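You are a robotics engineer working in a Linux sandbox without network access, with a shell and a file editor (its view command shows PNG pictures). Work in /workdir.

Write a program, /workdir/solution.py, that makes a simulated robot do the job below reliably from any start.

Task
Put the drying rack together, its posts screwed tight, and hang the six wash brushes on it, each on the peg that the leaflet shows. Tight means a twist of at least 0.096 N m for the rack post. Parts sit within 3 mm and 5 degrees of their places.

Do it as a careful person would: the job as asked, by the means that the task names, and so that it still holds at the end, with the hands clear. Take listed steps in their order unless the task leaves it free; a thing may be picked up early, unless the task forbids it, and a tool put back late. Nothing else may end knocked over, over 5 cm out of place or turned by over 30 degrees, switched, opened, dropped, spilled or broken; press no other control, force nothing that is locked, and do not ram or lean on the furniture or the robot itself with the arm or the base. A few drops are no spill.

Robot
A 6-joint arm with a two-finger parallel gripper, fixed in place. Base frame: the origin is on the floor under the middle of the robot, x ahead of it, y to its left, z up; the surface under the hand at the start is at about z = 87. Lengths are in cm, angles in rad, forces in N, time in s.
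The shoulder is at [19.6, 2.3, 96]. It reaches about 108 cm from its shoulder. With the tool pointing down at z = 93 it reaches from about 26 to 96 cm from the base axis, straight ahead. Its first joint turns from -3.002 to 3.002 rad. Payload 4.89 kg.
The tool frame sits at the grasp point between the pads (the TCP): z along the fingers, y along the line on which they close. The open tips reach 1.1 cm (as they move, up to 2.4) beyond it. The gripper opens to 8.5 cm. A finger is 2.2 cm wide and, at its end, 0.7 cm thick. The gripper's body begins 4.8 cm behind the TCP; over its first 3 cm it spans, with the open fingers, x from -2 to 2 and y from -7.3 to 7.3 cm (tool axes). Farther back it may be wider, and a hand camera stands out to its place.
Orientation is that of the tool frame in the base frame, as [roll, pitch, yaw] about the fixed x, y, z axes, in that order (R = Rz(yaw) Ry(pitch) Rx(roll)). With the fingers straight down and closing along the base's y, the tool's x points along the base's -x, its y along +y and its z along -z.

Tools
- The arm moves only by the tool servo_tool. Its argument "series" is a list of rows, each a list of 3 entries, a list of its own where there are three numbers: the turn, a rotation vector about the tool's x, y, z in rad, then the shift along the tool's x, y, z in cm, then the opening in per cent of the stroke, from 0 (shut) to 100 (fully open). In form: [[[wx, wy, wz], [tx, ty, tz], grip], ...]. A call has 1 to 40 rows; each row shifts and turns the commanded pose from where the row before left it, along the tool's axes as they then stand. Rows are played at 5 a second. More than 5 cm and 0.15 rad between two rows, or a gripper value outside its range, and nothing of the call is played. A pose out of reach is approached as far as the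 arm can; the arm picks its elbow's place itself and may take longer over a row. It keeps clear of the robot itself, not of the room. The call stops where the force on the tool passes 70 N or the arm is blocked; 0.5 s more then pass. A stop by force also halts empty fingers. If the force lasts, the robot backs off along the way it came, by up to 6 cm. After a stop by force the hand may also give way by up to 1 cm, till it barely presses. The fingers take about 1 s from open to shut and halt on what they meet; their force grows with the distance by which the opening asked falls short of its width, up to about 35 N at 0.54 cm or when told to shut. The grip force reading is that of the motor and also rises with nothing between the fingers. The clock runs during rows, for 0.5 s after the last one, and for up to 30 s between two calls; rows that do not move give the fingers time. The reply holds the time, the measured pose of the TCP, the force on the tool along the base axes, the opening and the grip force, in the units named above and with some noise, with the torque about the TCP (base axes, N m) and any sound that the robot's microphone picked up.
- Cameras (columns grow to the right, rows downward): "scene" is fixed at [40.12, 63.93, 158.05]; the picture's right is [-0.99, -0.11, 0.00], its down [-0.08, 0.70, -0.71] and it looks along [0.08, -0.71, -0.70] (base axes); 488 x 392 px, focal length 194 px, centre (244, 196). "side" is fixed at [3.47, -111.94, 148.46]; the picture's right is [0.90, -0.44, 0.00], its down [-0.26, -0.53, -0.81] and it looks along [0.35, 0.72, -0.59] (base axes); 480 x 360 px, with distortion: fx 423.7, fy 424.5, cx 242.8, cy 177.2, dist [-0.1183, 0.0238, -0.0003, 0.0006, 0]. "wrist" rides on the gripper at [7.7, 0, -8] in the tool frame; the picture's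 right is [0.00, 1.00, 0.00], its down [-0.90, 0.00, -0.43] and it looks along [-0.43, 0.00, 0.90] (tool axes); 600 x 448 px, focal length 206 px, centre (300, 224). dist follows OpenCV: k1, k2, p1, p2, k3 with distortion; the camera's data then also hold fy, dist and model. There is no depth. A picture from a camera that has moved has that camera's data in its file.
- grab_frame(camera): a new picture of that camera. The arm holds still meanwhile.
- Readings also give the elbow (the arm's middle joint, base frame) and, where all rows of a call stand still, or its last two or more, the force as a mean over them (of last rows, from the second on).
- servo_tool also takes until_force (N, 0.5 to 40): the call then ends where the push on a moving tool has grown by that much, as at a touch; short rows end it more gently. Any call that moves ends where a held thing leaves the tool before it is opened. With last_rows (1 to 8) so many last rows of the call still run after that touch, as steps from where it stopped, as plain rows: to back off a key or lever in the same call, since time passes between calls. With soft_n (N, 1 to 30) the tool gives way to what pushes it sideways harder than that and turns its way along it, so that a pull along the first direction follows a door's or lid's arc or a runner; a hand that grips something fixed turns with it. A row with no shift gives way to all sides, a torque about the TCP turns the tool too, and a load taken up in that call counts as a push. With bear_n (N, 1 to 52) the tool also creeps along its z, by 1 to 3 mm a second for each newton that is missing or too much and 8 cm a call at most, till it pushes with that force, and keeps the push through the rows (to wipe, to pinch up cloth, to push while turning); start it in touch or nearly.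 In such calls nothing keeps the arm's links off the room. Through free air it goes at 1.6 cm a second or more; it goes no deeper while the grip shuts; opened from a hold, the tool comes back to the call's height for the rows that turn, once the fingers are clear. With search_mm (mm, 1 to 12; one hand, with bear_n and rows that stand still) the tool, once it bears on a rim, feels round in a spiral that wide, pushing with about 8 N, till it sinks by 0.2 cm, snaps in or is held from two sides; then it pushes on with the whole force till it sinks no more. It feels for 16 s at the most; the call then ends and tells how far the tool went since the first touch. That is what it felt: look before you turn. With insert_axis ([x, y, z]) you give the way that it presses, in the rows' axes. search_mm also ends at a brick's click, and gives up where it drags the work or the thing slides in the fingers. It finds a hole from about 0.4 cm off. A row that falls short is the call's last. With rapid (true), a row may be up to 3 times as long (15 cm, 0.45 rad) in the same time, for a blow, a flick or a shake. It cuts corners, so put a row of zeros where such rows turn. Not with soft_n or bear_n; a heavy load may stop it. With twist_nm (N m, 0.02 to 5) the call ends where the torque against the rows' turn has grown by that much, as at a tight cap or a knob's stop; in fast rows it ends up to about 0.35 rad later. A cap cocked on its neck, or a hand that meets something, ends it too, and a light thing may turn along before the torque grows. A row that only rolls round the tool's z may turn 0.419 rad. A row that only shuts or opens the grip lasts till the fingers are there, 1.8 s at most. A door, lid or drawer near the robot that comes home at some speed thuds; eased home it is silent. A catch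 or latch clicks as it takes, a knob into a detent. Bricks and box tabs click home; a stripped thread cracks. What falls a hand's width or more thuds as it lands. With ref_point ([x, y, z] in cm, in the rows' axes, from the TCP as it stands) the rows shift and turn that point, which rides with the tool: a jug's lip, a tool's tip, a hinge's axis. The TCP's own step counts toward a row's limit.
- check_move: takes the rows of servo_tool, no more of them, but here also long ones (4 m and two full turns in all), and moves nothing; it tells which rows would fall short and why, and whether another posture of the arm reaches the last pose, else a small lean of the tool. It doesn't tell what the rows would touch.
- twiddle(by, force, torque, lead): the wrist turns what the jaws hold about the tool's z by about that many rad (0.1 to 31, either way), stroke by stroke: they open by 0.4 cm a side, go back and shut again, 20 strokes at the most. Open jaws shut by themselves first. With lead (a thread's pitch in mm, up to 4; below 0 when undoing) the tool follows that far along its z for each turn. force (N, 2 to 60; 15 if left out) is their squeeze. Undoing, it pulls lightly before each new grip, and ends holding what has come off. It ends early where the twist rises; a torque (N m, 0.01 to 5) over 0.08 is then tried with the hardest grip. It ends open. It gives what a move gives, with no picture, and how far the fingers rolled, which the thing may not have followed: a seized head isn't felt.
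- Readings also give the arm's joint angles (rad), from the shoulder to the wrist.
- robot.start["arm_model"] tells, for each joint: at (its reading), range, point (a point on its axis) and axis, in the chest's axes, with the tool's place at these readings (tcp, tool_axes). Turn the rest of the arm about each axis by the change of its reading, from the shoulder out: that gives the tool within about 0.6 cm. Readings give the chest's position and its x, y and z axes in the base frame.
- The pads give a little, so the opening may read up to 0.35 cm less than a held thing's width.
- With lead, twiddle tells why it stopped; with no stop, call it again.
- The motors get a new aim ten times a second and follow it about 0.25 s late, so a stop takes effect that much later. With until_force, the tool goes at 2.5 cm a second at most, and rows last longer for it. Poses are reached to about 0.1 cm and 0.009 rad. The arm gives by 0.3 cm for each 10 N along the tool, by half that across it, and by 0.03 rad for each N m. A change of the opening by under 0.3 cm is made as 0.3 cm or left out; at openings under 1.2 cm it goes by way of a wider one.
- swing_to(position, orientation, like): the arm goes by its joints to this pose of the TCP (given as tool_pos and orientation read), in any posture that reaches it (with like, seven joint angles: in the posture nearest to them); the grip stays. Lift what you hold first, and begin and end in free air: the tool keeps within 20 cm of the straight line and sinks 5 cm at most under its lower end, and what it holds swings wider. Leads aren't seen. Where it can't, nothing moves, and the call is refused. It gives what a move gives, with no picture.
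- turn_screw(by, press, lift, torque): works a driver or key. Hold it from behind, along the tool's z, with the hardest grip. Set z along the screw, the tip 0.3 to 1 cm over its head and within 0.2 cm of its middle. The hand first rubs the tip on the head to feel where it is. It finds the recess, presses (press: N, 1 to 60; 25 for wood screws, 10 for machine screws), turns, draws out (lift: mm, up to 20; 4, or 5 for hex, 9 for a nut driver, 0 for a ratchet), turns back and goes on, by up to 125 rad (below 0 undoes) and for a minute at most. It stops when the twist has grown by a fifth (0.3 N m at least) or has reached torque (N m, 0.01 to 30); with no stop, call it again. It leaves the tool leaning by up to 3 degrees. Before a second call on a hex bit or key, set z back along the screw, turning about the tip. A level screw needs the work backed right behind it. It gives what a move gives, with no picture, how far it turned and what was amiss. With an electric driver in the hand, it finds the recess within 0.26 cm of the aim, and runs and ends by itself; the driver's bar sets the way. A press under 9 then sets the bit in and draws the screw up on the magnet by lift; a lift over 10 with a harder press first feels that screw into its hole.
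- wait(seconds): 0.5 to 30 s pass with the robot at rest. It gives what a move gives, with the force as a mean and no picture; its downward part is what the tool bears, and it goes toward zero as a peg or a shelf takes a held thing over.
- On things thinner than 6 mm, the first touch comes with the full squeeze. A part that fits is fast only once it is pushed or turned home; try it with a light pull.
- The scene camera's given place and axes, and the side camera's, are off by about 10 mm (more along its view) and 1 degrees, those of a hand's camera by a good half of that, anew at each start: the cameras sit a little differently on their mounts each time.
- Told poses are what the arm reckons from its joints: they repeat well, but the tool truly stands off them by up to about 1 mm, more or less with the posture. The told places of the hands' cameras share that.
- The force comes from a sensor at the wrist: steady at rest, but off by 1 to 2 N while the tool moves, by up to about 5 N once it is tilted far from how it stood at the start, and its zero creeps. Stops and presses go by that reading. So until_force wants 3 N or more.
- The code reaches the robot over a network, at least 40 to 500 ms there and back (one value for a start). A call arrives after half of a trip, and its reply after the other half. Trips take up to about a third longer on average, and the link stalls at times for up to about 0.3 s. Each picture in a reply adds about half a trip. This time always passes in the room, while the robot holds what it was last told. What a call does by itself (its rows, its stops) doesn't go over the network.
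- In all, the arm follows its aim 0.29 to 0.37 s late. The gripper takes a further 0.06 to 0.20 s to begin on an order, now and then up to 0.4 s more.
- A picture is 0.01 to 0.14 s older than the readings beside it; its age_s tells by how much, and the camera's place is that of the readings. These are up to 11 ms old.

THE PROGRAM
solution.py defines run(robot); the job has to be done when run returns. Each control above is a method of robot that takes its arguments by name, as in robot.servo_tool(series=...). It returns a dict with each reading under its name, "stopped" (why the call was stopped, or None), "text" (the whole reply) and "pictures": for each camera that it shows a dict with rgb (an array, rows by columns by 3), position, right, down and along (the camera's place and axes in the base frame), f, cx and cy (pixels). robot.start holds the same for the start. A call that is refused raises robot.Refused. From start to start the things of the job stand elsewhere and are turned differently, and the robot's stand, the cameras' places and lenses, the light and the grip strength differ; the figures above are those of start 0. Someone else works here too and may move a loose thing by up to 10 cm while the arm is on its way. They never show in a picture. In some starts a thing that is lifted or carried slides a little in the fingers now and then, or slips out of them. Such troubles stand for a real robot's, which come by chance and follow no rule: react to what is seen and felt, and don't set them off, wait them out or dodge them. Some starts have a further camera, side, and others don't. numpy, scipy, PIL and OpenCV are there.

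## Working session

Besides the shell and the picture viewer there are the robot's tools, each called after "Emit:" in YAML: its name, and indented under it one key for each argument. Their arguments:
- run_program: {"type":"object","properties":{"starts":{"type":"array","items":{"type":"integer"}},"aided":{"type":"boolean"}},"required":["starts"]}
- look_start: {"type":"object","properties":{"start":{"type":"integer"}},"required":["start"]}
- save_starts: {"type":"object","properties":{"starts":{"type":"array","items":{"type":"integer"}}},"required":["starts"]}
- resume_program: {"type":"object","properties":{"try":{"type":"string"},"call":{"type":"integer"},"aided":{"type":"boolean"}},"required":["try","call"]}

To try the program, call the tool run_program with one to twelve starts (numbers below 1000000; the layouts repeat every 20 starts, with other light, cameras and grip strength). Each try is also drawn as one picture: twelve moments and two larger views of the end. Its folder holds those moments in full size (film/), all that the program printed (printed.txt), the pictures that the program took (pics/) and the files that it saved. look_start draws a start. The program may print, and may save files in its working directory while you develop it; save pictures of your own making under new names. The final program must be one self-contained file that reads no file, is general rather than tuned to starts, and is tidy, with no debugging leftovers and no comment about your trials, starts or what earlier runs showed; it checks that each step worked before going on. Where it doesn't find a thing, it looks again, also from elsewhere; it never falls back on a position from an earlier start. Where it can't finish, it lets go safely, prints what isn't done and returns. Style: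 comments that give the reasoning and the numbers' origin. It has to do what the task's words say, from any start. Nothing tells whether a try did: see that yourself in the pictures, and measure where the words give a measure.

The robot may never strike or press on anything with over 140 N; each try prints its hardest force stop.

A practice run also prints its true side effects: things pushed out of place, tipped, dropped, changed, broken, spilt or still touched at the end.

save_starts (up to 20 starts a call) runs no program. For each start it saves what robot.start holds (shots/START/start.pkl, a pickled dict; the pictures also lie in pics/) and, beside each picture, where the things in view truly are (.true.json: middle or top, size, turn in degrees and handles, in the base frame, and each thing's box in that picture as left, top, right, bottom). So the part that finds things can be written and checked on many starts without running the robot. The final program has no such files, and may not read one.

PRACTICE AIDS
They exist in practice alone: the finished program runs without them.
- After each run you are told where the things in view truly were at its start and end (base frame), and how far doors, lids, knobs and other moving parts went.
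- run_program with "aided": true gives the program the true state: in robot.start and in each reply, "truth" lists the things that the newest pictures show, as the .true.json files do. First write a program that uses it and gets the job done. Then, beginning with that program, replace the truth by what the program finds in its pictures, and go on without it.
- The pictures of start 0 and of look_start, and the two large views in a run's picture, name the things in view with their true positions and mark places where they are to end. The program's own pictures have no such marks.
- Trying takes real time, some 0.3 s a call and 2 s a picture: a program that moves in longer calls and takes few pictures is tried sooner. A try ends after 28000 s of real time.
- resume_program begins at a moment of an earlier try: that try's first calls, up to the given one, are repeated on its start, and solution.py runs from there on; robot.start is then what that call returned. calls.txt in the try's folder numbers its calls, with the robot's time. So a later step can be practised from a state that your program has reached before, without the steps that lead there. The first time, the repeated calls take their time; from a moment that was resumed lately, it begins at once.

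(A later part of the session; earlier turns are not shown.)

```bash
cd /workdir && cat src/f_bench.py
```

```text
# ---------------------------------------------------------------------------------------------
# The bench: what is known to be where, how to get about, and how to look for things.
# ---------------------------------------------------------------------------------------------
# A doubt of a pose is four numbers: sideways and up in cm, tilt and turn in rad. One view tells
# little about depth, so a thing whose height is known is fitted in its plane only.
IN_PLANE = (0.4, 0.0, 0.0, 0.04)
TABLE = 87.0  # the height that the task gives; a touch finds it exactly


def raised(T, height):
    return shift(z=height) @ T


class Thing:
    def __init__(self, part):
        self.part = part
        self.T = None  # where it was last seen
        self.lost = True  # it isn't known to be there now
        self.seat = None  # its pose in the base's axes, once it is seen in its place
        self.tight = False  # of a post: the twist was felt
        self.tried = []  # the grips that have been tried on it
        self.missed = []  # the places on it where the fingers have failed since it was last held

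    @property
    def middle(self):
        return apply(self.T, self.part.middle)


class Bench:
    def __init__(self, robot):
        self.robot, self.arm = robot, Arm(robot)
        self.lens = None
        self.base, self.rail, self.holder = Thing(BASE), Thing(RAIL), Thing(HOLDER)
        self.dishes, self.posts = [Thing(DISH), Thing(DISH)], [Thing(POST), Thing(POST)]
        self.brushes = [Thing(part) for part in BRUSHES]
        self.things = [self.base, *self.posts, self.holder, *self.dishes, self.rail, *self.brushes]
        self.flat = [*self.dishes, self.rail, *self.brushes]  # these are long in x, and can land on edge
        self.held = self.grip = self.hold = None  # the thing in the hand, and the tool in its axes
        self.rest_bars = {}
        self.forget_desk()

    def forget_desk(self):
        """Until the desk is found, the whole table counts as filled to the leaflet's height, 26.5 cm."""
        self.desk, self.base.lost = shift(z=TABLE), True
        self.fixtures = [block((-200, -200, -50), (200, 200, 27.5), self.desk)]

    @property
    def table(self):
        return self.desk[2, 3]

    def on_table(self, T):
        return level(*T[:2, 3], self.table, heading(T))

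    def inward(self, place):
        """The heading from a place to the arm's foot: the camera's easiest side."""
        return bearing(self.arm.chain.foot[:2] - place[:2])

    def outward(self, place, angle):
        """The turn that leans the fingers at a place away from the foot, and so brings the wrist nearer."""
        return spin(apply(spin(Z, self.inward(place)), Y), angle)

    def from_front(self, place):
        """The side, counted from the inward one, that is the desk's front."""
        return wrap(heading(self.desk) - np.pi / 2 - self.inward(place))

    # Getting about.

    def blocks(self, *without):
        return [one for thing in self.things if thing.T is not None and thing not in without
                for one in thing.part.blocks(thing.T)]

    def room(self, *without, width=None, loaded=True):
        """The room without some things; leaving out the base leaves out what sits on it."""
        if self.base in without:
            without += tuple(thing for thing in self.things if thing.seat is not None)
        load = frame_points(self.held.part.blocks(inv(self.hold))) if self.held and loaded else None
        blocks = self.fixtures + sum(self.rest_bars.values(), []) + self.blocks(self.held, *without)
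        return Room(self.arm, blocks, load, width)

    def way_to(self, goal):
        foot = self.arm.chain.foot
        middle = bearing(goal[:3, 3] + self.arm.aim[:3, 3] - 2 * foot)
        # Stations: before the base and its left end, at an easy reach, and before either end of the way.
        stations = [*apply(self.desk, [(0, -12, 0), (-12, -8, 0)])[:, :2],
                    foot[:2] + 50 * np.array([np.cos(middle), np.sin(middle)]),
                    *(T[:2, 3] - 12 * self.desk[:2, 1] for T in (self.arm.aim, goal))]
        return self.room().path(self.arm.aim, goal, self.table + np.array([6, 8, 11, 15, 20, 25, 31]), stations)

    def travel(self, goal, **pace):
        way = self.way_to(goal)
        if way is None:
            raise Trouble("no clear way leads to %s" % np.round(goal[:3, 3]))
        self.arm.go(*way, **pace)

    # Looking.

    def snap(self):
        picture = self.robot.grab_frame(camera="wrist")["pictures"]["wrist"]
        if self.lens is None:
            self.lens = Lens(inv(self.arm.T) @ told_camera(picture))
        # The picture's axes are given more finely than the tool's angles.
        hand = pose(self.arm.T[:3, 3], (told_camera(picture) @ inv(self.lens.told))[:3, :3])
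        if self.held:
            self.held.T = hand @ inv(self.hold)
        return View(picture, hand, self.arm.width, self.lens)

    def view_from(self, goal):
        """A view from this pose, or from as near to it as an empty hand gets. None if no way leads there."""
        way = self.way_to(goal)
        if way is None:
            return None
        try:
            self.arm.go(*way)
        except Trouble:
            if self.held:
                raise
        return self.snap()

    def look(self, target, distance, sides, tilt=0.0, most=1):
        """Views of a place from the first `most` of these sides that the arm can get to. The
        sides count from the inward one; where the arm is too short, the hand leans outward."""
        views, inward = [], self.inward(target)
        for side in sides:
            room = self.room()
            turns = (self.outward(target, away) @ hand_turn(inward + side, tilt) for away in (0.0, 0.2, 0.4, 0.6))
            poses = (gaze(self.lens.mount, target, turn, distance) for turn in turns)
            taken = (self.view_from(T) for T in poses if room.gap(T, raised(T, -2)) > 2.0)
            views += itertools.islice(filter(None, taken), 1)
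            if len(views) == most:
                break
        return views

    def measure(self, thing, T, views, doubt, pivot=None):
        """Fit a thing near T. The doubt holds about its middle, or, as six numbers, in the axes
        of a given pivot. The posts and the rail, once seated, count as part of the base."""
        part = thing.part
        if pivot is None:
            pivot, doubt = pose(part.middle, T[:3, :3].T), np.array(doubt)[[0, 0, 1, 2, 2, 3]]
        places = {other: other.T for other in self.things if not other.lost or other is self.base}
        places.update({other: T @ other.seat for other in self.things if thing is self.base and other.seat is not None})
        places[thing] = T
        joined = [other for other in (*self.posts, self.rail) if thing is self.base and other.seat is not None]
        pairs = []
        for piece in [thing] + joined:
            edges = Edges(moved(inv(T @ pivot) @ places[piece], piece.part.edges.table))
            screens = sum((other.part.blocks(place) for other, place in places.items() if other is not piece), [])
            pairs += [(edges, view.behind(screens)) for view in views]
        found = fit(pairs, T @ pivot, doubt)
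        found.T = found.T @ inv(pivot)
        paint = apply(found.T, part.paint)
        agree = [one for _, view in pairs[:len(views)]
                 for one in part.likeness(tone(view.colours(paint)) - view.wood)[view.shows(paint)]]
        found.likeness = np.sum(agree) / max(len(agree), 4)
        return found

    def follow(self, thing, views, guesses, pivot=None):
        """Fit a thing from pairs of a pose and a doubt, the likeliest first. A later one counts only if it
        fits clearly better: the fits of a thing that stood still differ by up to 0.07, or a few points."""
        best = None
        for T, doubt in guesses:
            found = self.measure(thing, T, views, doubt, pivot)
            if best is None or (found.score > best.score + 0.08 and found.hits > best.hits + 6):
                best = found
        return best

    def settle(self, thing, T):
        """Note where a thing is. What sits on the base goes with it, and a brush that lies at
        the rest's height tells where the rest's bars are."""
        thing.T, thing.lost = T, False
        for other in self.things:
            if thing is self.base and other.seat is not None:
                other.T = T @ other.seat
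        if thing in self.brushes and lean(T) < 0.03 and abs(T[2, 3] - self.table - ON_REST) < 0.15:
            self.rest_bars.setdefault(thing, [block(low, high, T) for low, high in REST_BARS])

    def plausible(self, thing, T):
        """On the desk, not one of the leaflet's drawings, and not in the place of its twin."""
        middle = apply(T, thing.part.middle)
        x, y, _ = apply(inv(self.desk), middle)
        twins = [other for other in self.things if other.part is thing.part and other is not thing and not other.lost]
        return (-55 < x < 35 and -35 < y < (5.5 if abs(x) < 18 else 28)
                and all(norm((twin.middle - middle)[:2]) > 1.7 for twin in twins))

    def spot(self, thing, views, centre, half, rests, doubt=IN_PLANE):
        """The fits that a search of these views leads to, best first. A rest of None is upright."""
        fits = []
        for rest in rests:
            if rest is None:
                places = search_standing(0.99, self.table + 4, self.table + 16, views, centre, half)
                guesses = [shift(x, y, self.table + HOLDER_TOP) for x, y in places]
            else:
                guesses = search_lying(thing.part, raised(rest, self.table), views, centre, half)
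            guesses = [T for T in guesses if self.plausible(thing, T)][:6]
            fits += [self.measure(thing, T, views, doubt) for T in guesses]
        return sorted((found for found in fits if self.plausible(thing, found.T)), key=lambda found: -found.merit)

    # Finding the desk, and the camera's true place.

    def sight_base(self, view, centre, half):
        """The base as one view shows it, while the camera's place is still in doubt."""
        guesses = search_lying(BASE, shift(z=self.table), [view], centre, half)[:4]
        fits = []
        for T in guesses + [self.base.T] * (not self.base.lost):
            T = self.measure(self.base, T, [view], (1.2, 2.0, 0.015, 0.03)).T
            fits.append(self.measure(self.base, T, [view], (0.1, 0.1, 0.1, 0.01, 0.01, 0.01), np.eye(4)))
        return max([found for found in fits if found.count > 200], key=lambda found: found.merit, default=Fit(None))

    def sweep(self, direction):
        """A view outward from 50 cm off the foot, high over whatever stands on the table."""
        place = self.arm.chain.foot * (1, 1, 0) + (50 * np.cos(direction), 50 * np.sin(direction), self.table + 31)
        return self.view_from(pose(place) @ hand_turn(direction + np.pi, -0.35))

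    def find_desk(self):
        foot = self.arm.chain.foot
        swing = PAST_MAST - self.arm.reply["joint angles"][0]
        if swing > 0:  # with its elbow caught behind the mast, the arm can't rise
            self.arm.go(pose(foot) @ spin(Z, swing) @ pose(-foot) @ self.arm.T)
        first = bearing(self.arm.T[:3, 3] - foot)
        self.base.lost = True
        for swing in (0.0, 0.5, -0.5, 1.0, -1.0, 1.5, -1.5, 2.0, -2.0):
            view = self.sweep(first + swing)
            if view is None:
                continue
            eye, along = view.camera[:3, 3], view.camera[:3, 2]
            found = self.sight_base(view, eye + along * (self.table - eye[2]) / along[2], 45)
            if found.merit > 0.45:
                view = self.sweep(bearing(found.T[:3, 3] - foot)) or view
                found = self.sight_base(view, found.T[:3, 3], 20)
            if found.merit > 0.55:
                break
        else:
            raise Trouble("the rack's base is nowhere to be seen")
        self.set_desk(self.on_table(found.T))
        self.calibrate_camera()

    def set_desk(self, T):
        """The desk's axes are those of the base as first found, at T, with y away from the robot.
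        Box in the table, the wall and the leaflet, which leans back at 53 degrees from just behind
        the base. Until the survey, all to the left of the base counts as high as a post."""
        self.settle(self.base, T)
        self.desk = desk = T if apply(inv(T), self.arm.chain.foot)[1] < 0 else T @ spin(Z, np.pi)
        self.fixtures = [block((-200, -32, -50), (200, 40, 0), desk), block((-200, 28, 0), (200, 60, 100), desk),
                         block((-27, 0, -20), (27, 36, 0), desk @ shift(y=6) @ spin(X, np.radians(53))),
                         block((-55, -14, 0), (-16, 30, 20.5), desk)]

    def calibrate_camera(self):
        """Sight the base from several sides, tilts and distances; from afar first, as the
        camera's error may put the base 3 cm from where it seems to be."""
        base, views = self.base, []
        for distance, tilt, sides, most in ((32, 0.0, (0, 1.6, -1.6, 0.9, -0.9), 3), (28, 0.45, (0.3, -0.8, 1.2), 1),
                                            (18, 0.0, (-1.2, 1.2, 0, 2.0, -2.0), 2), (18, 0.45, (0.8, -0.5, 0), 1),
                                            (20, -0.25, (0, 0.8, -0.8), 1)):
            new = self.look(base.middle - 3 * self.desk[:3, 1], distance, sides, tilt, most)
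            sightings = [(view, self.sight_base(view, base.middle, 16)) for view in new]
            sightings = self.sight_again(views, 0.4) + [pair for pair in sightings if pair[1].merit > 0.55]
            views = [view for view, _ in sightings]
            if len(sightings) >= 2:
                last = sightings[-1][1].T
                self.settle(base, calibrate(self.lens, level(*last[:2, 3], base.T[2, 3], heading(last)), sightings)[0])
                self.desk = raised(self.desk, base.T[2, 3] - self.table)
        self.lens.doubt_px = 4
        sightings = self.sight_again(views, 0.2)
        T, agreeing = calibrate(self.lens, base.T, sightings) if len(sightings) >= 5 else (None, 0)
        if agreeing < 5:
            self.lens = Lens(self.lens.told)
            self.sweep(bearing(self.arm.T[:3, 3] - self.arm.chain.foot))  # back up over everything, to begin anew
            self.forget_desk()
            raise Trouble("only %d views of the base agree" % agreeing)
        self.set_desk(T)
        # The views leave the height in doubt by 0.2 cm, and with it the camera's own; a touch doesn't.
        self.set_desk(calibrate(self.lens, raised(T, self.touch_base()), sightings, 0.01)[0])

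    def sight_again(self, views, doubt):
        fits = [fit([(BASE.edges, view)], self.base.T, np.repeat([doubt, doubt / 40], 3)) for view in views]
        return [(view, found) for view, found in zip(views, fits) if found.merit > 0.55]

    def touch_base(self):
        """How much higher than it looks a light touch finds the base's top, between the studs."""
        tips = tip_reach(self.arm.fingers(1.4))
        place = apply(self.base.T, (0, STUDS[0][1], BASE_TOP + tips))
        room, poses = self.room(), (pose(place) @ hand_turn(self.inward(place) + side) for side in ROUND)
        at = next((T for T in poses if room.gap(raised(T, 1.5), raised(T, 4)) > 1.0), None)
        if at is None:
            return 0.0
        self.travel(raised(at, 1.5))
        touched = self.arm.feel(raised(at, -0.8), 4.0, stride=0.15)
        higher = self.arm.T[2, 3] - at[2, 3]
        self.arm.go(raised(at, 4))
        if not touched or higher > 0.7:
            raise Trouble("the base's top is not felt where it is seen")
        return higher

    # Finding the things.

    def overview(self, side=0.0):
        """Views of the desk's middle and of its left, from 40 cm and from the front."""
        views = []
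        for place, swing in (((-2, -10, 0), 0.0), ((-26, -8, 0), 0.0), ((-18, -6, 0), -1.0)):
            target = apply(self.desk, place)
            front = self.from_front(target) + swing + side
            views += self.look(target, 40, (front, front + 0.5, front - 0.5, 0.0))
        return views

    def review(self, views, centre, half):
        """Check the loose things that these views show, and search them for those that are missing."""
        loose = [thing for thing in self.things if thing.seat is None and thing not in (self.base, self.held)]
        for thing in loose:
            if not thing.lost:
                found = self.measure(thing, thing.T, views, IN_PLANE)
                thing.lost = found.count > 100 and not found.good
        for thing in loose:
            if thing.lost:
                rest = None if thing in self.posts else shift(z=ON_REST) if thing in self.brushes else np.eye(4)
                fits = self.spot(thing, views, centre, half, [rest])
                if fits and fits[0].merit > 0.52:
                    self.settle(thing, fits[0].T)

    def survey(self):
        self.review(self.overview(), apply(self.desk, (-12, -8, 0)), 36)
        for post in self.posts:
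            if post.lost:
                self.find(post)
        # Behind the posts, 6 cm or more from them, stands a jar that is 18 cm high.
        behind = max(apply(inv(self.desk), post.middle)[1] for post in self.posts) + 5.0
        self.fixtures[-1] = block((-55, behind, 0), (-22, 30, 18.2), self.desk)
        for twins in (self.dishes, self.posts):
            twins.sort(key=lambda thing: np.inf if thing.lost else thing.middle @ self.desk[:3, 0])

    def find(self, thing):
        """Look for a thing that may not be where it was: first round there, then all over the desk."""
        part = thing.part
        rests = [raised(rest, z) for rest in part.rests for z in (0.0, 1.3)] + [None] * (part is POST)
        for attempt in range(4):
            if attempt % 2 == 0 and thing.T is not None:
                centre, half = np.r_[thing.middle[:2], self.table], 22
                views = self.look(centre, 34, np.array([0.8, -0.8, 0, 0.4, -0.4]) + 0.3 * attempt, -0.1, 2)
            else:
                centre, half = apply(self.desk, (-10, -5, 0)), 42
                views = self.overview(0.35 * (attempt - 1))
            if not views:
                continue
            fits = []
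            if thing.T is not None:
                fits = [self.follow(thing, views, [(thing.T, (far, far, 0.1 * far, 0.1 * far)) for far in (0.5, 1.2)])]
            if not fits or fits[0].merit < 0.58:
                fits += self.spot(thing, views, centre, half, rests, (0.6, 0.8, 0.1, 0.05))
            guesses = [found.T for found in sorted(fits, key=lambda found: -found.merit) if found.merit > 0.2]
            for _ in range(2):
                if not guesses:
                    break
                thing.T = guesses[0]
                near = [norm(apply(T, part.middle) - thing.middle) < 6 for T in guesses]
                tilt = -0.25 if thing.middle[2] < self.table + 5 else -0.5
                close = self.look(thing.middle, 22, (0.8, -0.8, 0, 1.6, -1.6), tilt, 2) or views
                found = self.tumbled(thing, list(itertools.compress(guesses, near))[:3], views, close)
                if found.merit > 0.5:
                    self.settle(thing, self.levelled(thing, found, close).T)
                    return self.review(views, centre, half)
                guesses = [T for T, tried in zip(guesses, near) if not tried]
        raise Missing("the %s is nowhere to be seen" % part.name)

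    def tumbled(self, thing, guesses, views, close):
        """Fit a thing that may have fallen on or against something: as guessed, and unless that
        fits well, also rolled and pitched."""
        best, middle = Fit(None), pose(thing.part.middle)
        for pitch, roll in itertools.product((0, 0.3, -0.3), (0, 0.5, -0.5, 1.0, -1.0)):
            for T in guesses:
                start = T @ middle @ spin(Y, pitch) @ spin(X, roll) @ inv(middle)
                found = self.measure(thing, start, views + close, (0.5, 0.8, 0.2, 0.05))
                found = self.measure(thing, found.T, close, (0.2, 0.2, 0.05, 0.02))
                if found.merit > best.merit + 0.03:
                    best = found
            if best.merit > 0.62 or thing not in self.flat:
                break
        return best

    def levelled(self, thing, found, views):
        """The same fit with the thing lying flat or standing upright, unless that fits worse."""
        if thing is self.base and found.T[2, 3] < self.table + 0.35:  # on a dish it would be 0.65 higher
            return Fit(self.on_table(found.T))
        middle = pose(apply(found.T, thing.part.middle))
        for rest in [np.eye(4), *thing.part.rests]:
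            up = found.T[:3, :3] @ rest[2, :3]
            if up[2] > 0.97:
                T = middle @ spin(unit(np.cross(up, Z)), np.arccos(min(up[2], 1))) @ inv(middle) @ found.T
                flat = self.measure(thing, T, views, (0.15, 0.15, 0.0, 0.02))
                if flat.merit > found.merit - 0.03:
                    return flat
        return found
```

```bash
cd /workdir && sed -n 1,330p src/g_job.py
```

```text
# ---------------------------------------------------------------------------------------------
# Handling: taking a thing, bringing it to its seat, and letting go.
# ---------------------------------------------------------------------------------------------
class Handler(Bench):
    """A berth is a list of poses that a thing is to go through, the last being its seat."""

    def drawn_back(self, T, distance):
        """The pose drawn back along the fingers. Where the arm is too short for that, the hand leans."""
        back = T @ shift(z=-distance)
        for away in (0.0, 0.1, 0.2):
            leaning = pose(back[:3, 3]) @ self.outward(back[:3, 3], away) @ pose(turn=back[:3, :3])
            q = self.arm.chain.joints(leaning)
            if q is not None and q[2] > 0.4:
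                break
        return leaning

    def free_grips(self, thing, T, grips):
        """The grips that the hand can take on a thing at T; tight ones come last."""
        grips = [grip for grip in grips if (T @ grip.T)[2, 2] < -0.6]  # from above, within 53 degrees
        rooms = {width: self.room(thing, width=width, loaded=False) for width in {grip.opening for grip in grips}}
        gaps = [min(rooms[grip.opening].gap(T @ grip.T, self.drawn_back(T @ grip.T, grip.clear)), 0.4)
                for grip in grips]
        return [grips[k] for k in np.argsort(np.negative(gaps), kind="stable") if gaps[k] > 0.12]

    def rough_grips(self, thing):
        """Grips from above, all along a flat thing, however it lies."""
        part, frame, grips = thing.part, level(0, 0, self.table, heading(thing.T)), []
        places = part.edges.place
        for along, deep in itertools.product(part.middle[0] + 1.9 * np.array([0, 1, -1, 2, -2, 3, -3]), (True, False)):
            piece = apply(inv(frame) @ thing.T, places[np.abs(places[:, 0] - along) < 1.1])  # what the pads cover
            if np.abs(along - part.middle[0]) < np.ptp(places[:, 0]) / 2 - 0.8:
                (x, y, z), (_, width, height) = (piece.min(0) + piece.max(0)) / 2, np.ptp(piece, axis=0)
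                tips = (x, y, max(z - 0.25 - deep * min(height / 2, 1.0), 0.13))
                grips += [Grip(tips, width, round(width + 1.2, 1), lean, flip, frame=inv(thing.T) @ frame, rough=True)
                          for lean in (*LEANS, 0.7, -0.7) for flip in FLIPS]
        return grips

    def berth_for(self, thing, grip, hold, berths, reserve=0.0):
        """The first of the berths at which the hand has room to bring the thing and to draw back."""
        room = self.room(thing, width=grip.opening, loaded=False)
        room.reserve = reserve
        for k, berth in enumerate(berths):
            hands = [T @ hold for T in berth]
            if room.gap(*hands, self.drawn_back(hands[-1], grip.clear)) > reserve:
                return k
        return None

    def serving(self, thing, grips, berths):
        """The grips that serve at a berth; first those that leave play for a slide in the fingers."""
        return (grip for reserve in (0.1, 0.02) for grip in grips
                if self.berth_for(thing, grip, grip.T, berths, reserve) is not None)

    def approach(self, T, grips):
        """Bring the open hand before a thing at T, for the first of these grips that a way leads to."""
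        for grip in grips:
            if abs(self.arm.width - grip.opening) > 0.25:
                self.arm.fingers(grip.opening)
            way = self.way_to(self.drawn_back(T @ grip.T, grip.clear))
            if way:
                self.arm.go(*way)
                return grip
        return None

    def take(self, thing, berths, grips=None):
        """Grip a thing, if possible in a way that serves at a berth, after a last close look."""
        name, free = thing.part.name, self.free_grips(thing, thing.T, grips or thing.part.grips)
        rough = self.free_grips(thing, thing.T, self.rough_grips(thing)) if thing in self.flat else []
        choice = [grip for kind in (self.serving(thing, free, berths), free, rough)
                  for grip in sorted(kind, key=thing.tried.count)]
        choice.sort(key=lambda grip: sum(norm(grip.place - place) < 1.1 for place in thing.missed))
        grip = self.approach(thing.T, choice)
        if grip is None:
            thing.lost = True
            self.drag_clear(thing)
            raise Trouble("the fingers can't get at the %s as it lay" % name)
        thing.tried.append(grip)  # a further try takes another grip, and so has another view
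        found = self.measure(thing, thing.T, [self.snap()], IN_PLANE)
        if not found.good:
            thing.lost = True
            raise Trouble("the %s is not where it was" % name)
        self.settle(thing, found.T)
        at = thing.T @ grip.T
        thing.missed.append(grip.place)
        if self.room(thing, width=grip.opening).gap(at) < 0.05:
            raise Trouble("the %s lies too close to something for this grip" % name)
        thing.lost, thing.tight = True, False  # until it is in the hand: a failed grip may shift it
        self.arm.go(self.drawn_back(at, grip.clear - 1.0), stride=1.0)
        if self.arm.feel(at, 6.0, stride=0.5) and apart(self.arm.T, at) > 0.3:
            raise Trouble("the fingers met something %.1f cm before the %s" % (apart(self.arm.T, at), name))
        self.shut_hand(thing, grip)

    def drag_clear(self, thing):
        """Draw a lying thing sideways, away from what it lies against, with the finger tips resting
        on it. A post rolls under them and goes half as far, so they start as far back as they can."""
        part, along = thing.part, thing.T[:3, np.argmax(thing.part.size)]
        if thing is self.base or abs(along[2]) > 0.5:
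            return
        top = apply(thing.T, part.edges.place)[:, 2].max() + tip_reach(self.arm.fingers(1.4))
        room, side = self.room(thing), unit(np.cross(along, Z))
        away = max((side, -side), key=lambda way: room.distances(
            frame_points(part.blocks(pose(1.5 * way) @ thing.T)))[1:].min())
        for back, flip in itertools.product((0.7, 0.0), FLIPS):
            at = pose(np.r_[thing.middle[:2], top] - back * away) @ hand_turn(bearing(away) + flip)
            drag = pose((1.8 + 2 * back) * away)
            way = room.gap(at, drag @ at) > -0.05 and self.way_to(raised(at, 1.5))
            if way:
                self.arm.go(*way)
                self.arm.feel(raised(at, self.table + tip_reach(1.4) - top), 4.0)
                pressed = raised(self.arm.T, -0.15)
                self.arm.play(self.arm.route([pressed, drag @ pressed], stride=0.15), settle=3)
                return self.lift(3.0)

    def shut_hand(self, thing, grip):
        width = self.arm.fingers(grip.shut)
        if grip.rough and width > 0.3:
            grip.width = width
        if abs(width - grip.width) > 0.35:
            self.arm.fingers(grip.opening)
            raise Trouble("the fingers shut to %.1f cm on the %s" % (width, thing.part.name))
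        self.held, self.grip, self.hold = thing, grip, inv(thing.T) @ self.arm.T
        thing.lost, thing.seat, thing.missed = False, None, []

    def lift(self, height):
        self.arm.go(raised(self.arm.aim, height), stride=0.7)

    def lift_off(self, height):
        """Lift the held thing off its place. It can slide in the fingers and stay behind, on its pin
        or among its neighbours, so before it is carried it is looked at, and lifted by what it lacks."""
        def lowest():
            return apply(self.held.T, self.held.part.edges.place)[:, 2].min()

        wanted = lowest() + height
        self.lift(height)
        for _ in range(0 if self.grip.rough else 3):
            self.regard_held(self.snap())
            if lowest() > wanted - 0.5:
                break
            self.lift(wanted - lowest())

    def hold_lost(self):
        """Whether the held thing is gone. The pads' give makes a held thing read up to 0.35 cm narrower."""
        return self.arm.emptied or self.arm.width < self.grip.width - 0.35

    def open_hand(self):
        self.held.T, self.held.lost, self.held = self.arm.T @ inv(self.hold), True, None
        self.arm.fingers(self.grip.opening)

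    def let_go(self):
        self.open_hand()
        self.arm.go(self.drawn_back(self.arm.aim, self.grip.clear), stride=1.0)

    def regard_held(self, view):
        """See how the thing sits in the fingers: it can slide along the pads and turn between them.
        So near the camera a long slide is beyond one fit's reach, and is tried step by step downward."""
        if self.hold_lost():
            raise Trouble("it slipped out of the fingers")
        T = view.hand @ inv(self.hold)
        guesses = [(T, (0.15, 0.06, 0.05, 0.006, 0.015, 0.01))]
        guesses += [(raised(T, -drop), (0.25, 0.08, 0.3, 0.01, 0.025, 0.02)) for drop in np.arange(0.2, 3, 0.5)]
        guesses += [(T, (far, 0.1, far, 0.015, 0.2 * far, 0.02)) for far in (0.5, 1.2, 2.5)]
        found = self.follow(self.held, [view], guesses, self.hold @ shift(z=1.5))
        if found.score < 0.4:
            name = self.held.part.name
            self.set_down()
            raise Trouble("the %s can't be made out in the fingers" % name)
        self.held.T, self.hold = found.T, inv(found.T) @ view.hand

    def regard_host(self, host, views):
        """See where the base or the rail is now. True if it is seen."""
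        base, rail = self.base, self.rail
        if host is base:
            found = self.follow(base, views, [(base.T, (far, 0, 0, 0.08 * far)) for far in (0.08, 0.3, 1.0)])
            if found.good:
                self.settle(base, found.T)
            return found.good
        # The whole rack tells where its rail is, even if the fingers hide that. The rail itself
        # tells how far the brushes have tipped it: it can go the whole way at one touch.
        rack = self.measure(base, base.T, views, (0.2, 0.2, 0.1, 0.004, 0.004, 0.01), RAIL_SEAT)
        guesses = [(rack.T @ rail.seat, (0.03, 0.03, 0.02, 0.02, 0.001, 0.002))]
        guesses += [(rack.T @ tipped_seat(tip), (0.03, 0.06, 0.12, 0.02, 0.001, 0.002))
                    for tip in np.linspace(0, RAIL_PLAY, 3)]
        found = self.follow(rail, views, guesses, SHOULDER_FRONT)
        if rack.good or found.good:
            rail.T = found.T
            rail.seat = tipped_seat(np.clip(step_between(rack.T @ RAIL_SEAT, found.T)[3], 0, RAIL_PLAY))
        return rack.good or found.good

    def bring(self, thing, host, seats, stand_offs, lift, low_over=None):
        """Bring a thing to the last stand-off before one of its seats on the host, and return that
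        seat. At each stand-off one view shows both the thing and the host, so that the errors of
        the camera and of the arm cancel."""
        def berths():
            return [[host.T @ shift(*offset) @ seat for offset in [*stand_offs, (0, 0, 0)]] for seat in seats]

        if not self.held:
            self.take(thing, berths())
            self.lift_off(lift)
        k = None if self.grip.rough else self.berth_for(thing, self.grip, self.hold, berths())
        if k is None:
            self.set_down(lambda T: any(self.serving(thing, self.free_grips(thing, T, thing.part.grips), berths())))
            raise Trouble("the %s has to be taken another way" % thing.part.name)
        if low_over is not None and (self.arm.T @ inv(self.hold))[2, 3] < self.table + 6:
            # Carry it low over the table, and raise it only in front of the rack.
            via = self.base.T @ low_over @ self.hold
            if self.room().gap(via) > 0.5 and self.way_to(via):
                self.travel(via)
        last = len(stand_offs) - 1
        for stage in [*range(last + 1), last, last]:
            self.travel(berths()[k][stage] @ self.hold)
            view = self.snap()
            self.regard_held(view)
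            if not self.regard_host(host, [view]):
                self.base.lost = True
                raise Trouble("the %s is not where it was" % host.part.name)
            error = step_between(berths()[k][stage], thing.T)
            if stage == last and norm(error[:3]) < 0.25 and norm(error[3:]) < 0.03:
                break
        self.arm.go(berths()[k][last] @ self.hold, stride=0.5)
        # The arm's least turn, 0.009 rad, moves a post's foot by 0.13 cm: make up for it by a shift.
        for _ in range(2):
            error = np.array(stand_offs[last]) - self.offset(host, seats[k])
            if norm(error) > 0.07:
                self.arm.go(pose(host.T[:3, :3] @ error) @ self.arm.aim)
        return seats[k]

    def offset(self, host, seat):
        """Where the held thing is, from its seat, in the host's axes."""
        return (inv(host.T) @ self.arm.T @ inv(self.hold))[:3, 3] - seat[:3, 3]

    def lower(self, seat, enough):
        """Lower the held thing onto its seat on the base, by feel. If it stops higher than `enough`
        it bears on a rim: then rub it round in small circles till it drops in, or take it up again."""
        start, high = self.arm.aim, self.offset(self.base, seat)[2]
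        bottom = raised(start, -high - 0.5)
        for radius in (0.0, 0.2, 0.35, 0.5):  # friction takes 0.1 cm off each
            if radius:
                pressed = raised(start, self.arm.T[2, 3] - start[2, 3] - 0.17)  # the arm gives this much at 5 N
                self.arm.play([shift(x, y) @ pressed for x, y in circle(0, 0, radius)[::2]] + [pressed])
            self.arm.feel(bottom, 9.0, stride=0.2)
            high = self.offset(self.base, seat)[2]
            if high < enough:
                return
        self.arm.go(start, stride=0.5)
        raise Trouble("the %s stopped %.1f cm over its seat" % (self.held.part.name, high))

    def set_down(self, serves=lambda T: True):
        """Lay the held thing on a free patch of table, if possible in a pose that serves."""
        part, rough, room = self.held.part, self.grip.rough, self.room(width=self.grip.opening)
        poses = [level(x, y, 0, yaw + np.pi / 2) @ pose(-apply(rest, part.middle) * (1, 1, 0)) @ rest
                 for rest in (part.rests[0], np.eye(4)) for y in (-13, -17, -10, -20)
                 for x in (0, -5, 5, -10, 10) for yaw in ROUND]
        # Other people's things lie to the right of the patch where the parts were laid out.
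        poses = [self.desk @ T for T in poses if apply(T, part.edges.place)[:, 0].max() < 13.5]
        rolled = spin(X, np.arctan2(*self.held.T[2, 1:3]) if rough else 0.0)  # the fingers stay upright
        hands = [(T, room.grounded(T @ rolled @ self.hold, self.table + 0.1)) for T in poses]
        roomy = [(T, hand) for T, hand in hands if hand[2, 2] < -0.6
                 and room.gap(hand, raised(hand, 3), hand @ shift(z=-5)) > (3.0 if rough else 1.2)]
        for _, hand in itertools.chain((pair for pair in roomy if serves(pair[0])), roomy):
            way = self.way_to(raised(hand, 3))
            if way:
                self.arm.go(*way)
                self.arm.feel(raised(hand, -1.5), 4.0)
                return self.ease_over() if rough and self.arm.width < part.size[2] + 0.3 else self.let_go()
        raise Trouble("there is no room to lay the %s down" % part.name)

    def ease_over(self):
        """Let go of a thing that stands on edge, and tip it onto its flat side with one finger.
        That finger rises as it pushes, or the thing would only slide along."""
        thing = self.held
        self.open_hand()
        start = self.room().grounded(self.arm.aim, self.table + thing.part.size[2] + 0.15)
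        push = (self.grip.opening / 2 + thing.part.size[2] + 0.3) * (0.4 * Z - unit(thing.T[:3, 2] * (1, 1, 0)))
        self.arm.go(start, pose(push) @ start, pose(push + 4 * Z) @ start, stride=0.4)

    def recover(self):
        """After trouble: note if the held thing is gone, and bring empty fingers clear."""
        self.arm.aim = self.arm.T.copy()
        if self.held and self.hold_lost():
            self.open_hand()
        room, back = self.room(), self.drawn_back(self.arm.aim, 5.0)
        if not self.held and room.gap(self.arm.aim) < 1.0 and room.gaps(back)[0] is not None:
            self.arm.play(self.arm.route([back], stride=1.0))

    def empty_hand(self):
        """Put down what the hand still holds: on a free patch, or else on whatever lies below it."""
        try:
            if self.held:
                self.set_down()
        except Trouble:
            self.recover()
            if self.held:
                self.arm.feel(raised(self.arm.aim, self.table - self.arm.aim[2, 3]), 4.0, stride=0.5)
                self.let_go()


# ---------------------------------------------------------------------------------------------
# The job.
# ---------------------------------------------------------------------------------------------
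TWIST = 0.15  # N m: the task's 0.096 and half as much again, for the noise of the wrist's sensor
CARRY = 2.6  # cm: the base just passes over the loose parts, and can't tip or fall far


class Job(Handler):
    def know(self, thing):
        """Make sure of the base's place, and of this thing's."""
        for one in (self.base, thing):
            if one.lost:
                self.find(one)

    def seated(self, thing, seat):
        """Whether a thing, where it was last seen, is within the task's 3 mm of a seat on the base."""
        if thing.seat is None and thing is not self.held and not thing.lost:
            if thing.part.astray(thing.T, self.base.T @ seat) < 0.3:
                thing.seat = seat
        return thing.seat is not None

    def confirm(self, thing, seat, views, doubt=IN_PLANE):
        """Check in these views that a thing that was just let go is on its seat on the base."""
        self.settle(thing, self.base.T @ seat)  # there it would hide some of the base
        self.regard_host(self.base, views)
        found = self.measure(thing, self.base.T @ seat, views, doubt)
        thing.T, thing.lost = found.T, not found.good
        if not self.seated(thing, seat):
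            thing.lost = True
            raise Trouble("the %s is not seen in its place" % thing.part.name)

    # The base.
```

```bash
cd /workdir && sed -n 330,621p src/g_job.py
```

```text
    def shortfall(self, T):
        """By how much the farther stud of a base at T is out of reach for a hand that points down
        and brings the post."""
        chain = self.arm.chain
        far = max(norm(apply(T, (*stud, 0))[:2] - chain.foot[:2]) for stud in STUDS)
        return far - chain.radius(self.table + STUD_TOP + 1.0 + POST.grips[0].T[2, 3])

    def workable(self, T):
        """Whether, with the base at T, the hand would get at the dishes and the rail, and then,
        with the rack built, at the brushes."""
        def grips(thing):
            return self.free_grips(thing, thing.T, thing.part.grips)

        places = [thing.T for thing in self.things]
        self.settle(self.base, T)
        fine = all(thing.seat is not None or thing.lost or len(grips(thing)) > 3 for thing in (*self.dishes, self.rail))
        for thing, seat in zip((*self.dishes, *self.posts, self.rail), (*DISH_SEATS, *POST_SEATS, RAIL_SEAT)):
            thing.T = T @ seat
        fine = fine and all(brush.lost or any(self.serving(brush, grips(brush), [[self.rail.T @ seat]]))
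                            for brush, seat in zip(self.brushes, BRUSH_SEATS))
        for thing, place in zip(self.things, places):
            thing.T = place
        return fine

    def best_stand(self, sliding):
        """The nearest place for the base where it faces the front, leaves room for the fingers
        round the other things, and has its studs in reach. If it is to slide, the way must be free."""
        now, room = inv(self.desk) @ self.base.T, self.room(self.base, loaded=False)

        def gap(T):
            return room.distances(frame_points(BASE.blocks(self.desk @ T)[:1]))[3:].min()

        def cost(T):
            return (apart(T, now) + 10 * abs(np.sin(heading(T) - heading(now)))
                    + 20 * max(self.shortfall(self.desk @ T) + 0.6, 0) + 6 * max(2.2 - gap(T), 0))

        # The leaflet may stand askew by a quarter: the more to a side, the more to the front.
        stands = [level(x, y, 0, yaw) for x in np.arange(-10, 11.0) for y in np.arange(-14, 0.1, 0.5)
                  for yaw in np.arange(-6, 7) * 0.1 if y <= -0.25 * abs(x) - 12.2 * abs(yaw) - 0.4]
        least = min(0.7, gap(now)) - 0.1
        for T in sorted(stands, key=cost):
            between = [now @ nudge(step_between(now, T) * s) for s in np.linspace(0, 1, 8)[1:-1]] if sliding else []
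            if gap(T) > 0.7 and all(gap(step) > least for step in between) and self.workable(self.desk @ T):
                return self.desk @ T
        return self.desk

    def turn_base(self):
        """The brushes can't be hung from the leaflet's side, so the recesses must face the front."""
        base = self.base
        self.know(base)
        if not self.held and base.T[2, 3] < self.table + 0.35 and base.T[:3, 1] @ self.desk[:3, 1] > 0.94:
            return
        goal = self.best_stand(False)
        if not self.held:
            self.take(base, [[raised(goal, CARRY), goal]])
        # It is turned in front of its place, clear of the leaflet, the way round that the wrist
        # allows. It can tip in the fingers, so it is looked at, and levelled, stage by stage.
        start, (x, y, _) = self.on_table(self.arm.T @ inv(self.hold)), apply(self.desk, (0, -7.5, 0))
        yaws = [heading(T @ inv(self.hold)) for T in self.arm.way(start @ self.hold, goal @ self.hold, swing=1.1)]
        for T in [start, *(level(x, y, self.table, yaw) for yaw in [heading(start), *yaws]), goal]:
            for _ in range(2):
                self.arm.go(raised(T, CARRY) @ self.hold, stride=1.0, swing=0.08)
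                self.regard_held(self.snap())
                if lean(base.T) < 0.04:
                    break
        self.arm.go(raised(goal, CARRY) @ self.hold, stride=1.0)
        self.arm.feel(raised(goal, -0.6) @ self.hold, 12.0)  # the base weighs 10 N
        self.leave_base()

    def draw_base(self):
        """Slide the base, with its dishes, nearer if a stud is out of reach."""
        base = self.base
        for _ in range(3):
            if self.held:
                self.leave_base()
            self.know(base)
            if self.shortfall(base.T) < 0.5 or any(post.tight for post in self.posts):
                return
            goal = self.best_stand(True)
            if self.shortfall(goal) > self.shortfall(base.T) - 0.5:
                return
            self.take(base, [[goal]], FILLED_BASE_GRIPS)
            self.arm.feel(goal @ self.hold, 30.0, stride=0.5)
            self.leave_base()

    def leave_base(self):
        base = self.base
        self.let_go()
        self.settle(base, self.on_table(base.T))
        if not self.regard_host(base, self.look(base.middle, 20, (0, 0.8, -0.8))):
            base.lost = True
            raise Trouble("the base is not where it was put")

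    # The parts, in the leaflet's order.

    def put_dish(self, k):
        dish, seat = self.dishes[k], DISH_SEATS[k]
        self.know(dish)
        if self.seated(dish, seat):
            return
        seats = sorted((seat, seat @ spin(Z, np.pi)), key=lambda T: -(self.base.T @ T)[:3, 0] @ dish.T[:3, 0])
        # Over its recess the dish hides that recess's ends, so the first look is from in front of it.
        self.lower(self.bring(dish, self.base, seats, [(0, -4.5, 2.0), (0, 0, 1.6)], 2.0), 0.3)
        self.let_go()
        self.confirm(dish, seat, [self.snap()])

    def put_post(self, k):
        post, seat = self.posts[k], POST_SEATS[k]
        self.know(post)
        if post.tight and self.seated(post, seat):
            return
        # Before it is screwed, the post rests 0.45 cm over its seat; on top of the stud, 1.25 cm.
        if self.held or POST.astray(post.T, self.base.T @ raised(seat, 0.3)) > 1.2:
            seats = [seat @ spin(Z, turn - np.pi / 2) for turn in ROUND]
            # It is carried 5.7 cm over the table: should it slide by 2 cm, it still clears pins and studs.
            self.lower(self.bring(post, self.base, seats, [(0, -1.5, 3.7), (0, 0, 2.2)], 4.5), 0.85)
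            if lean(self.arm.T @ DOWN) > 0.04:
                self.let_go()
                raise Trouble("the post stands on its stud, and has to be taken from above")
        else:
            self.take(post, [], POST.grips[:len(ROUND)])
        self.screw(post, self.base.T @ seat)
        views = self.look(apply(post.T, (0, 0, 10)), 24, (0.5, -0.5, 0, 1.0, -1.0), -0.6)
        self.confirm(post, seat, views, (0.4, 0, 0, 0))

    def screw(self, post, stud):
        """Centre the hand over the stud, and turn the post that it holds there until it is tight."""
        post.T, post.lost, self.held = stud, True, None
        self.arm.fingers(2.8)
        self.arm.go(level(*stud[:2, 3], self.arm.aim[2, 3], heading(self.arm.aim)) @ DOWN, stride=0.5)
        for _ in range(2):  # the thread has four turns of 1 mm, and a call rolls three
            self.arm.adopt(self.robot.twiddle(by=31, force=25, torque=TWIST, lead=1.0))
            post.tight = "torque asked" in self.arm.stopped
            if post.tight:
                break
        self.arm.fingers(3.6)
        self.arm.go(self.drawn_back(self.arm.aim, stud[2, 3] + POST_TOP + 3.8 - self.arm.aim[2, 3]), stride=1.0)
        if not post.tight:
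            raise Trouble("the post does not come tight")

    def put_rail(self):
        rail, seat = self.rail, RAIL_SEAT
        self.know(rail)
        if self.seated(rail, seat):
            return
        self.bring(rail, self.base, [seat], [(0, -4.0, 2.8), (0, 0, 2.8)], 2.0, shift(0, -11, 2.5))
        self.lower(seat, 0.3)
        # The holes' play lets the brushes tip the rail by up to 5 degrees, unless it already bears
        # on the pins from behind. So draw it forward by that play, 0.13 cm, before letting go.
        here, forward = self.arm.T, pose(-0.15 * self.base.T[:3, 1])
        self.arm.go(raised(here, 0.25), forward @ raised(here, 0.25), forward @ raised(here, 0.03), stride=0.1)
        self.let_go()
        self.confirm(rail, seat, [self.snap()])

    def hang_brush(self, k):
        brush, rail, seat = self.brushes[k], self.rail, BRUSH_SEATS[k]
        hung = raised(seat, -EYE_PLAY)
        self.know(brush)
        if brush.seat is not None:
            return
        if not self.held and apart(brush.T, rail.T @ hung) < 1.7:  # somewhere along its peg
            return self.square_brush(brush, hung, self.face_brush(brush, hung), 0.3)
        self.bring(brush, rail, [seat], [(0, -3.6, 0), (0, -2.5, 0)], 2.0, level(PEGS[k] / 2, -7.0, 3.0, np.pi / 2))
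        start = self.arm.aim
        self.arm.feel(pose(-self.offset(rail, seat)[1] * rail.T[:3, 1]) @ start, 3.0, stride=0.2)
        if self.offset(rail, seat)[1] < -0.3:
            self.arm.go(start, stride=0.5)
            raise Trouble("the %s met the peg's knob" % brush.part.name)
        self.arm.go(raised(self.arm.aim, 0.07 - EYE_PLAY), stride=0.1)
        self.let_go()
        self.square_brush(brush, hung, self.grip, 0.2)

    def check_brush(self, k):
        """A brush that slips from the fingers can strike those that hang, so each gets a second look."""
        self.brushes[k].seat = None
        self.hang_brush(k)

    def face_brush(self, brush, seat):
        """Bring the open hand before a brush on its peg, and return the grip that it is ready for."""
        place = self.rail.T @ seat
        grip = self.approach(place, self.serving(brush, brush.part.grips, [[place]]))
        if grip is None:
            raise Trouble("the hand can't get before the %s" % brush.part.name)
        return grip

    def regard_hung(self, brush, seat):
        """By how much a brush on its peg has slid to the front, and turned. As the peg fixes its
        height, a view from just before it tells these to 0.1 cm and 0.025 rad."""
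        view = self.snap()
        self.settle(brush, self.rail.T @ seat)
        self.regard_host(self.rail, [view])
        place, doubts = self.rail.T @ seat, [(0.05, 0.06, 0.4, 0.1, 0.04, 0.02), (0.08, 0.08, 1.2, 0.3, 0.1, 0.04)]
        near, far = (self.measure(brush, place, [view], doubt, np.eye(4)) for doubt in doubts)
        found = far if far.score > near.score + 0.05 else near
        brush.T, brush.lost = found.T, not found.good
        if brush.lost:
            raise Trouble("the %s is not seen on its peg" % brush.part.name)
        return apply(inv(place) @ found.T, (-3, 0, 0))[2], step_between(place, found.T)[3]

    def square_brush(self, brush, seat, grip, slack):
        """If the brush before the hand has slid or turned on its peg, take it again, which turns it
        square, and move it most of the way back: the measure has its error, too."""
        slid, turned = self.regard_hung(brush, seat)
        if lean(self.rail.T) > 0.04:  # about half of the task's 5 degrees
            self.level_rail()
            grip = self.face_brush(brush, seat)
            slid, turned = self.regard_hung(brush, seat)
        if abs(slid) > slack or abs(turned) > 0.07:
            here, there = (self.rail.T @ seat @ shift(z=share * slid) @ grip.T for share in (1.0, 0.2))
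            self.arm.go(here, stride=0.7)
            self.shut_hand(brush, grip)
            self.arm.go(raised(here, 0.25), raised(there, 0.25), raised(there, 0.07), stride=0.1)
            self.let_go()
            slid, turned = self.regard_hung(brush, seat)
        if abs(slid) > 0.35 or abs(turned) > 0.09:
            raise Trouble("the %s does not hang square" % brush.part.name)
        brush.seat = RAIL_SEAT @ seat

    def level_rail(self):
        """With each touch of a brush the rail creeps back on the posts, and tips. Its lower edge is
        then hindmost, so a nudge from behind, with the side of the fingers, rights it."""
        tips, back = tip_reach(self.arm.fingers(1.4)), self.base.T[:3, 1]
        for x, side, tilt in itertools.product((0, -3.8, 3.8), (-np.pi / 2, np.pi / 2), (0, 0.3, -0.3)):
            edge = self.base.T @ RAIL_SEAT @ shift(x, RAIL_HALF + 1.1, -0.4)  # a finger is 2.2 cm wide
            at = edge @ spin(Y, tilt) @ hand_turn(side) @ shift(z=-tips)
            behind = pose(1.5 * back) @ at
            way = self.room(self.rail).gap(at) > 0.5 and self.way_to(behind)
            if way:
                self.arm.go(*way)
                self.arm.feel(pose(-0.25 * back) @ at, 3.0, stride=0.1)
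                self.arm.go(behind, stride=1.0)
                self.rail.T, self.rail.seat = self.base.T @ RAIL_SEAT, RAIL_SEAT
                return

    def inspect(self):
        """Look the rack over from two sides, with the hand well clear of it. What is not seen in
        its place is to be done again. The brushes hide the posts, but the rail vouches for those."""
        target = apply(self.base.T, (0, 0, 11))
        front = self.from_front(target)
        views = [view for side in (0.45, -0.45)
                 for view in self.look(target, 27, front + side * np.array([1, 0.5, 1.6, 0]), -0.6)]
        self.regard_host(self.base, views)
        for thing in self.things:
            if thing.seat is not None and not (thing in self.posts and self.rail.seat is not None):
                fits = [self.measure(thing, thing.T, [view], (0.3, 0.2, 0.03, 0.03)) for view in views]
                there = [found.good and thing.part.astray(found.T, thing.T) < 0.8 for found in fits if found.count > 60]
                if there and not any(there):
                    thing.seat, thing.lost = None, True

    def attempt(self, name, step, *details):
        """Try a step until it works. Each try begins with what is known by then."""
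        for count in range(10):
            try:
                if count:
                    self.recover()
                if count % 4 == 3:
                    self.empty_hand()  # to take the thing afresh, in another way
                step(*details)
                return True
            except (Trouble, self.robot.Refused, ValueError) as trouble:  # the last: a fit with nothing to go by
                print("%s: %s" % (name, trouble))
                if isinstance(trouble, Missing):
                    break
        return False

    def assemble(self):
        """Go through the leaflet's steps. Only a brush can be left out without harm to the rest."""
        frame = [("turn the base", self.turn_base), ("left dish", self.put_dish, 0), ("right dish", self.put_dish, 1),
                 ("draw the base near", self.draw_base), ("right post", self.put_post, 1),
                 ("left post", self.put_post, 0), ("rail", self.put_rail)]
        brushes = [(part.name, self.hang_brush, k) for k, part in enumerate(BRUSHES)]
        for step in frame + brushes + [(name, self.check_brush, k) for name, _, k in brushes[::-1]]:
            if not self.attempt(*step):
                self.attempt("let go", self.empty_hand)
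                if step in frame:
                    return

    def work(self):
        parts = [*self.dishes, *self.posts, self.rail, *self.brushes]
        if self.attempt("find the desk", self.find_desk) and self.attempt("survey", self.survey):
            for _ in range(3):
                self.assemble()
                self.attempt("inspect", self.inspect)
                if all(thing.seat is not None for thing in parts):
                    break
        missing = [thing.part.name for thing in parts if thing.seat is None]
        print("Not in place: %s." % ", ".join(missing) if missing else "The rack is built, and the brushes hang on it.")


def run(robot):
    Job(robot).work()
```

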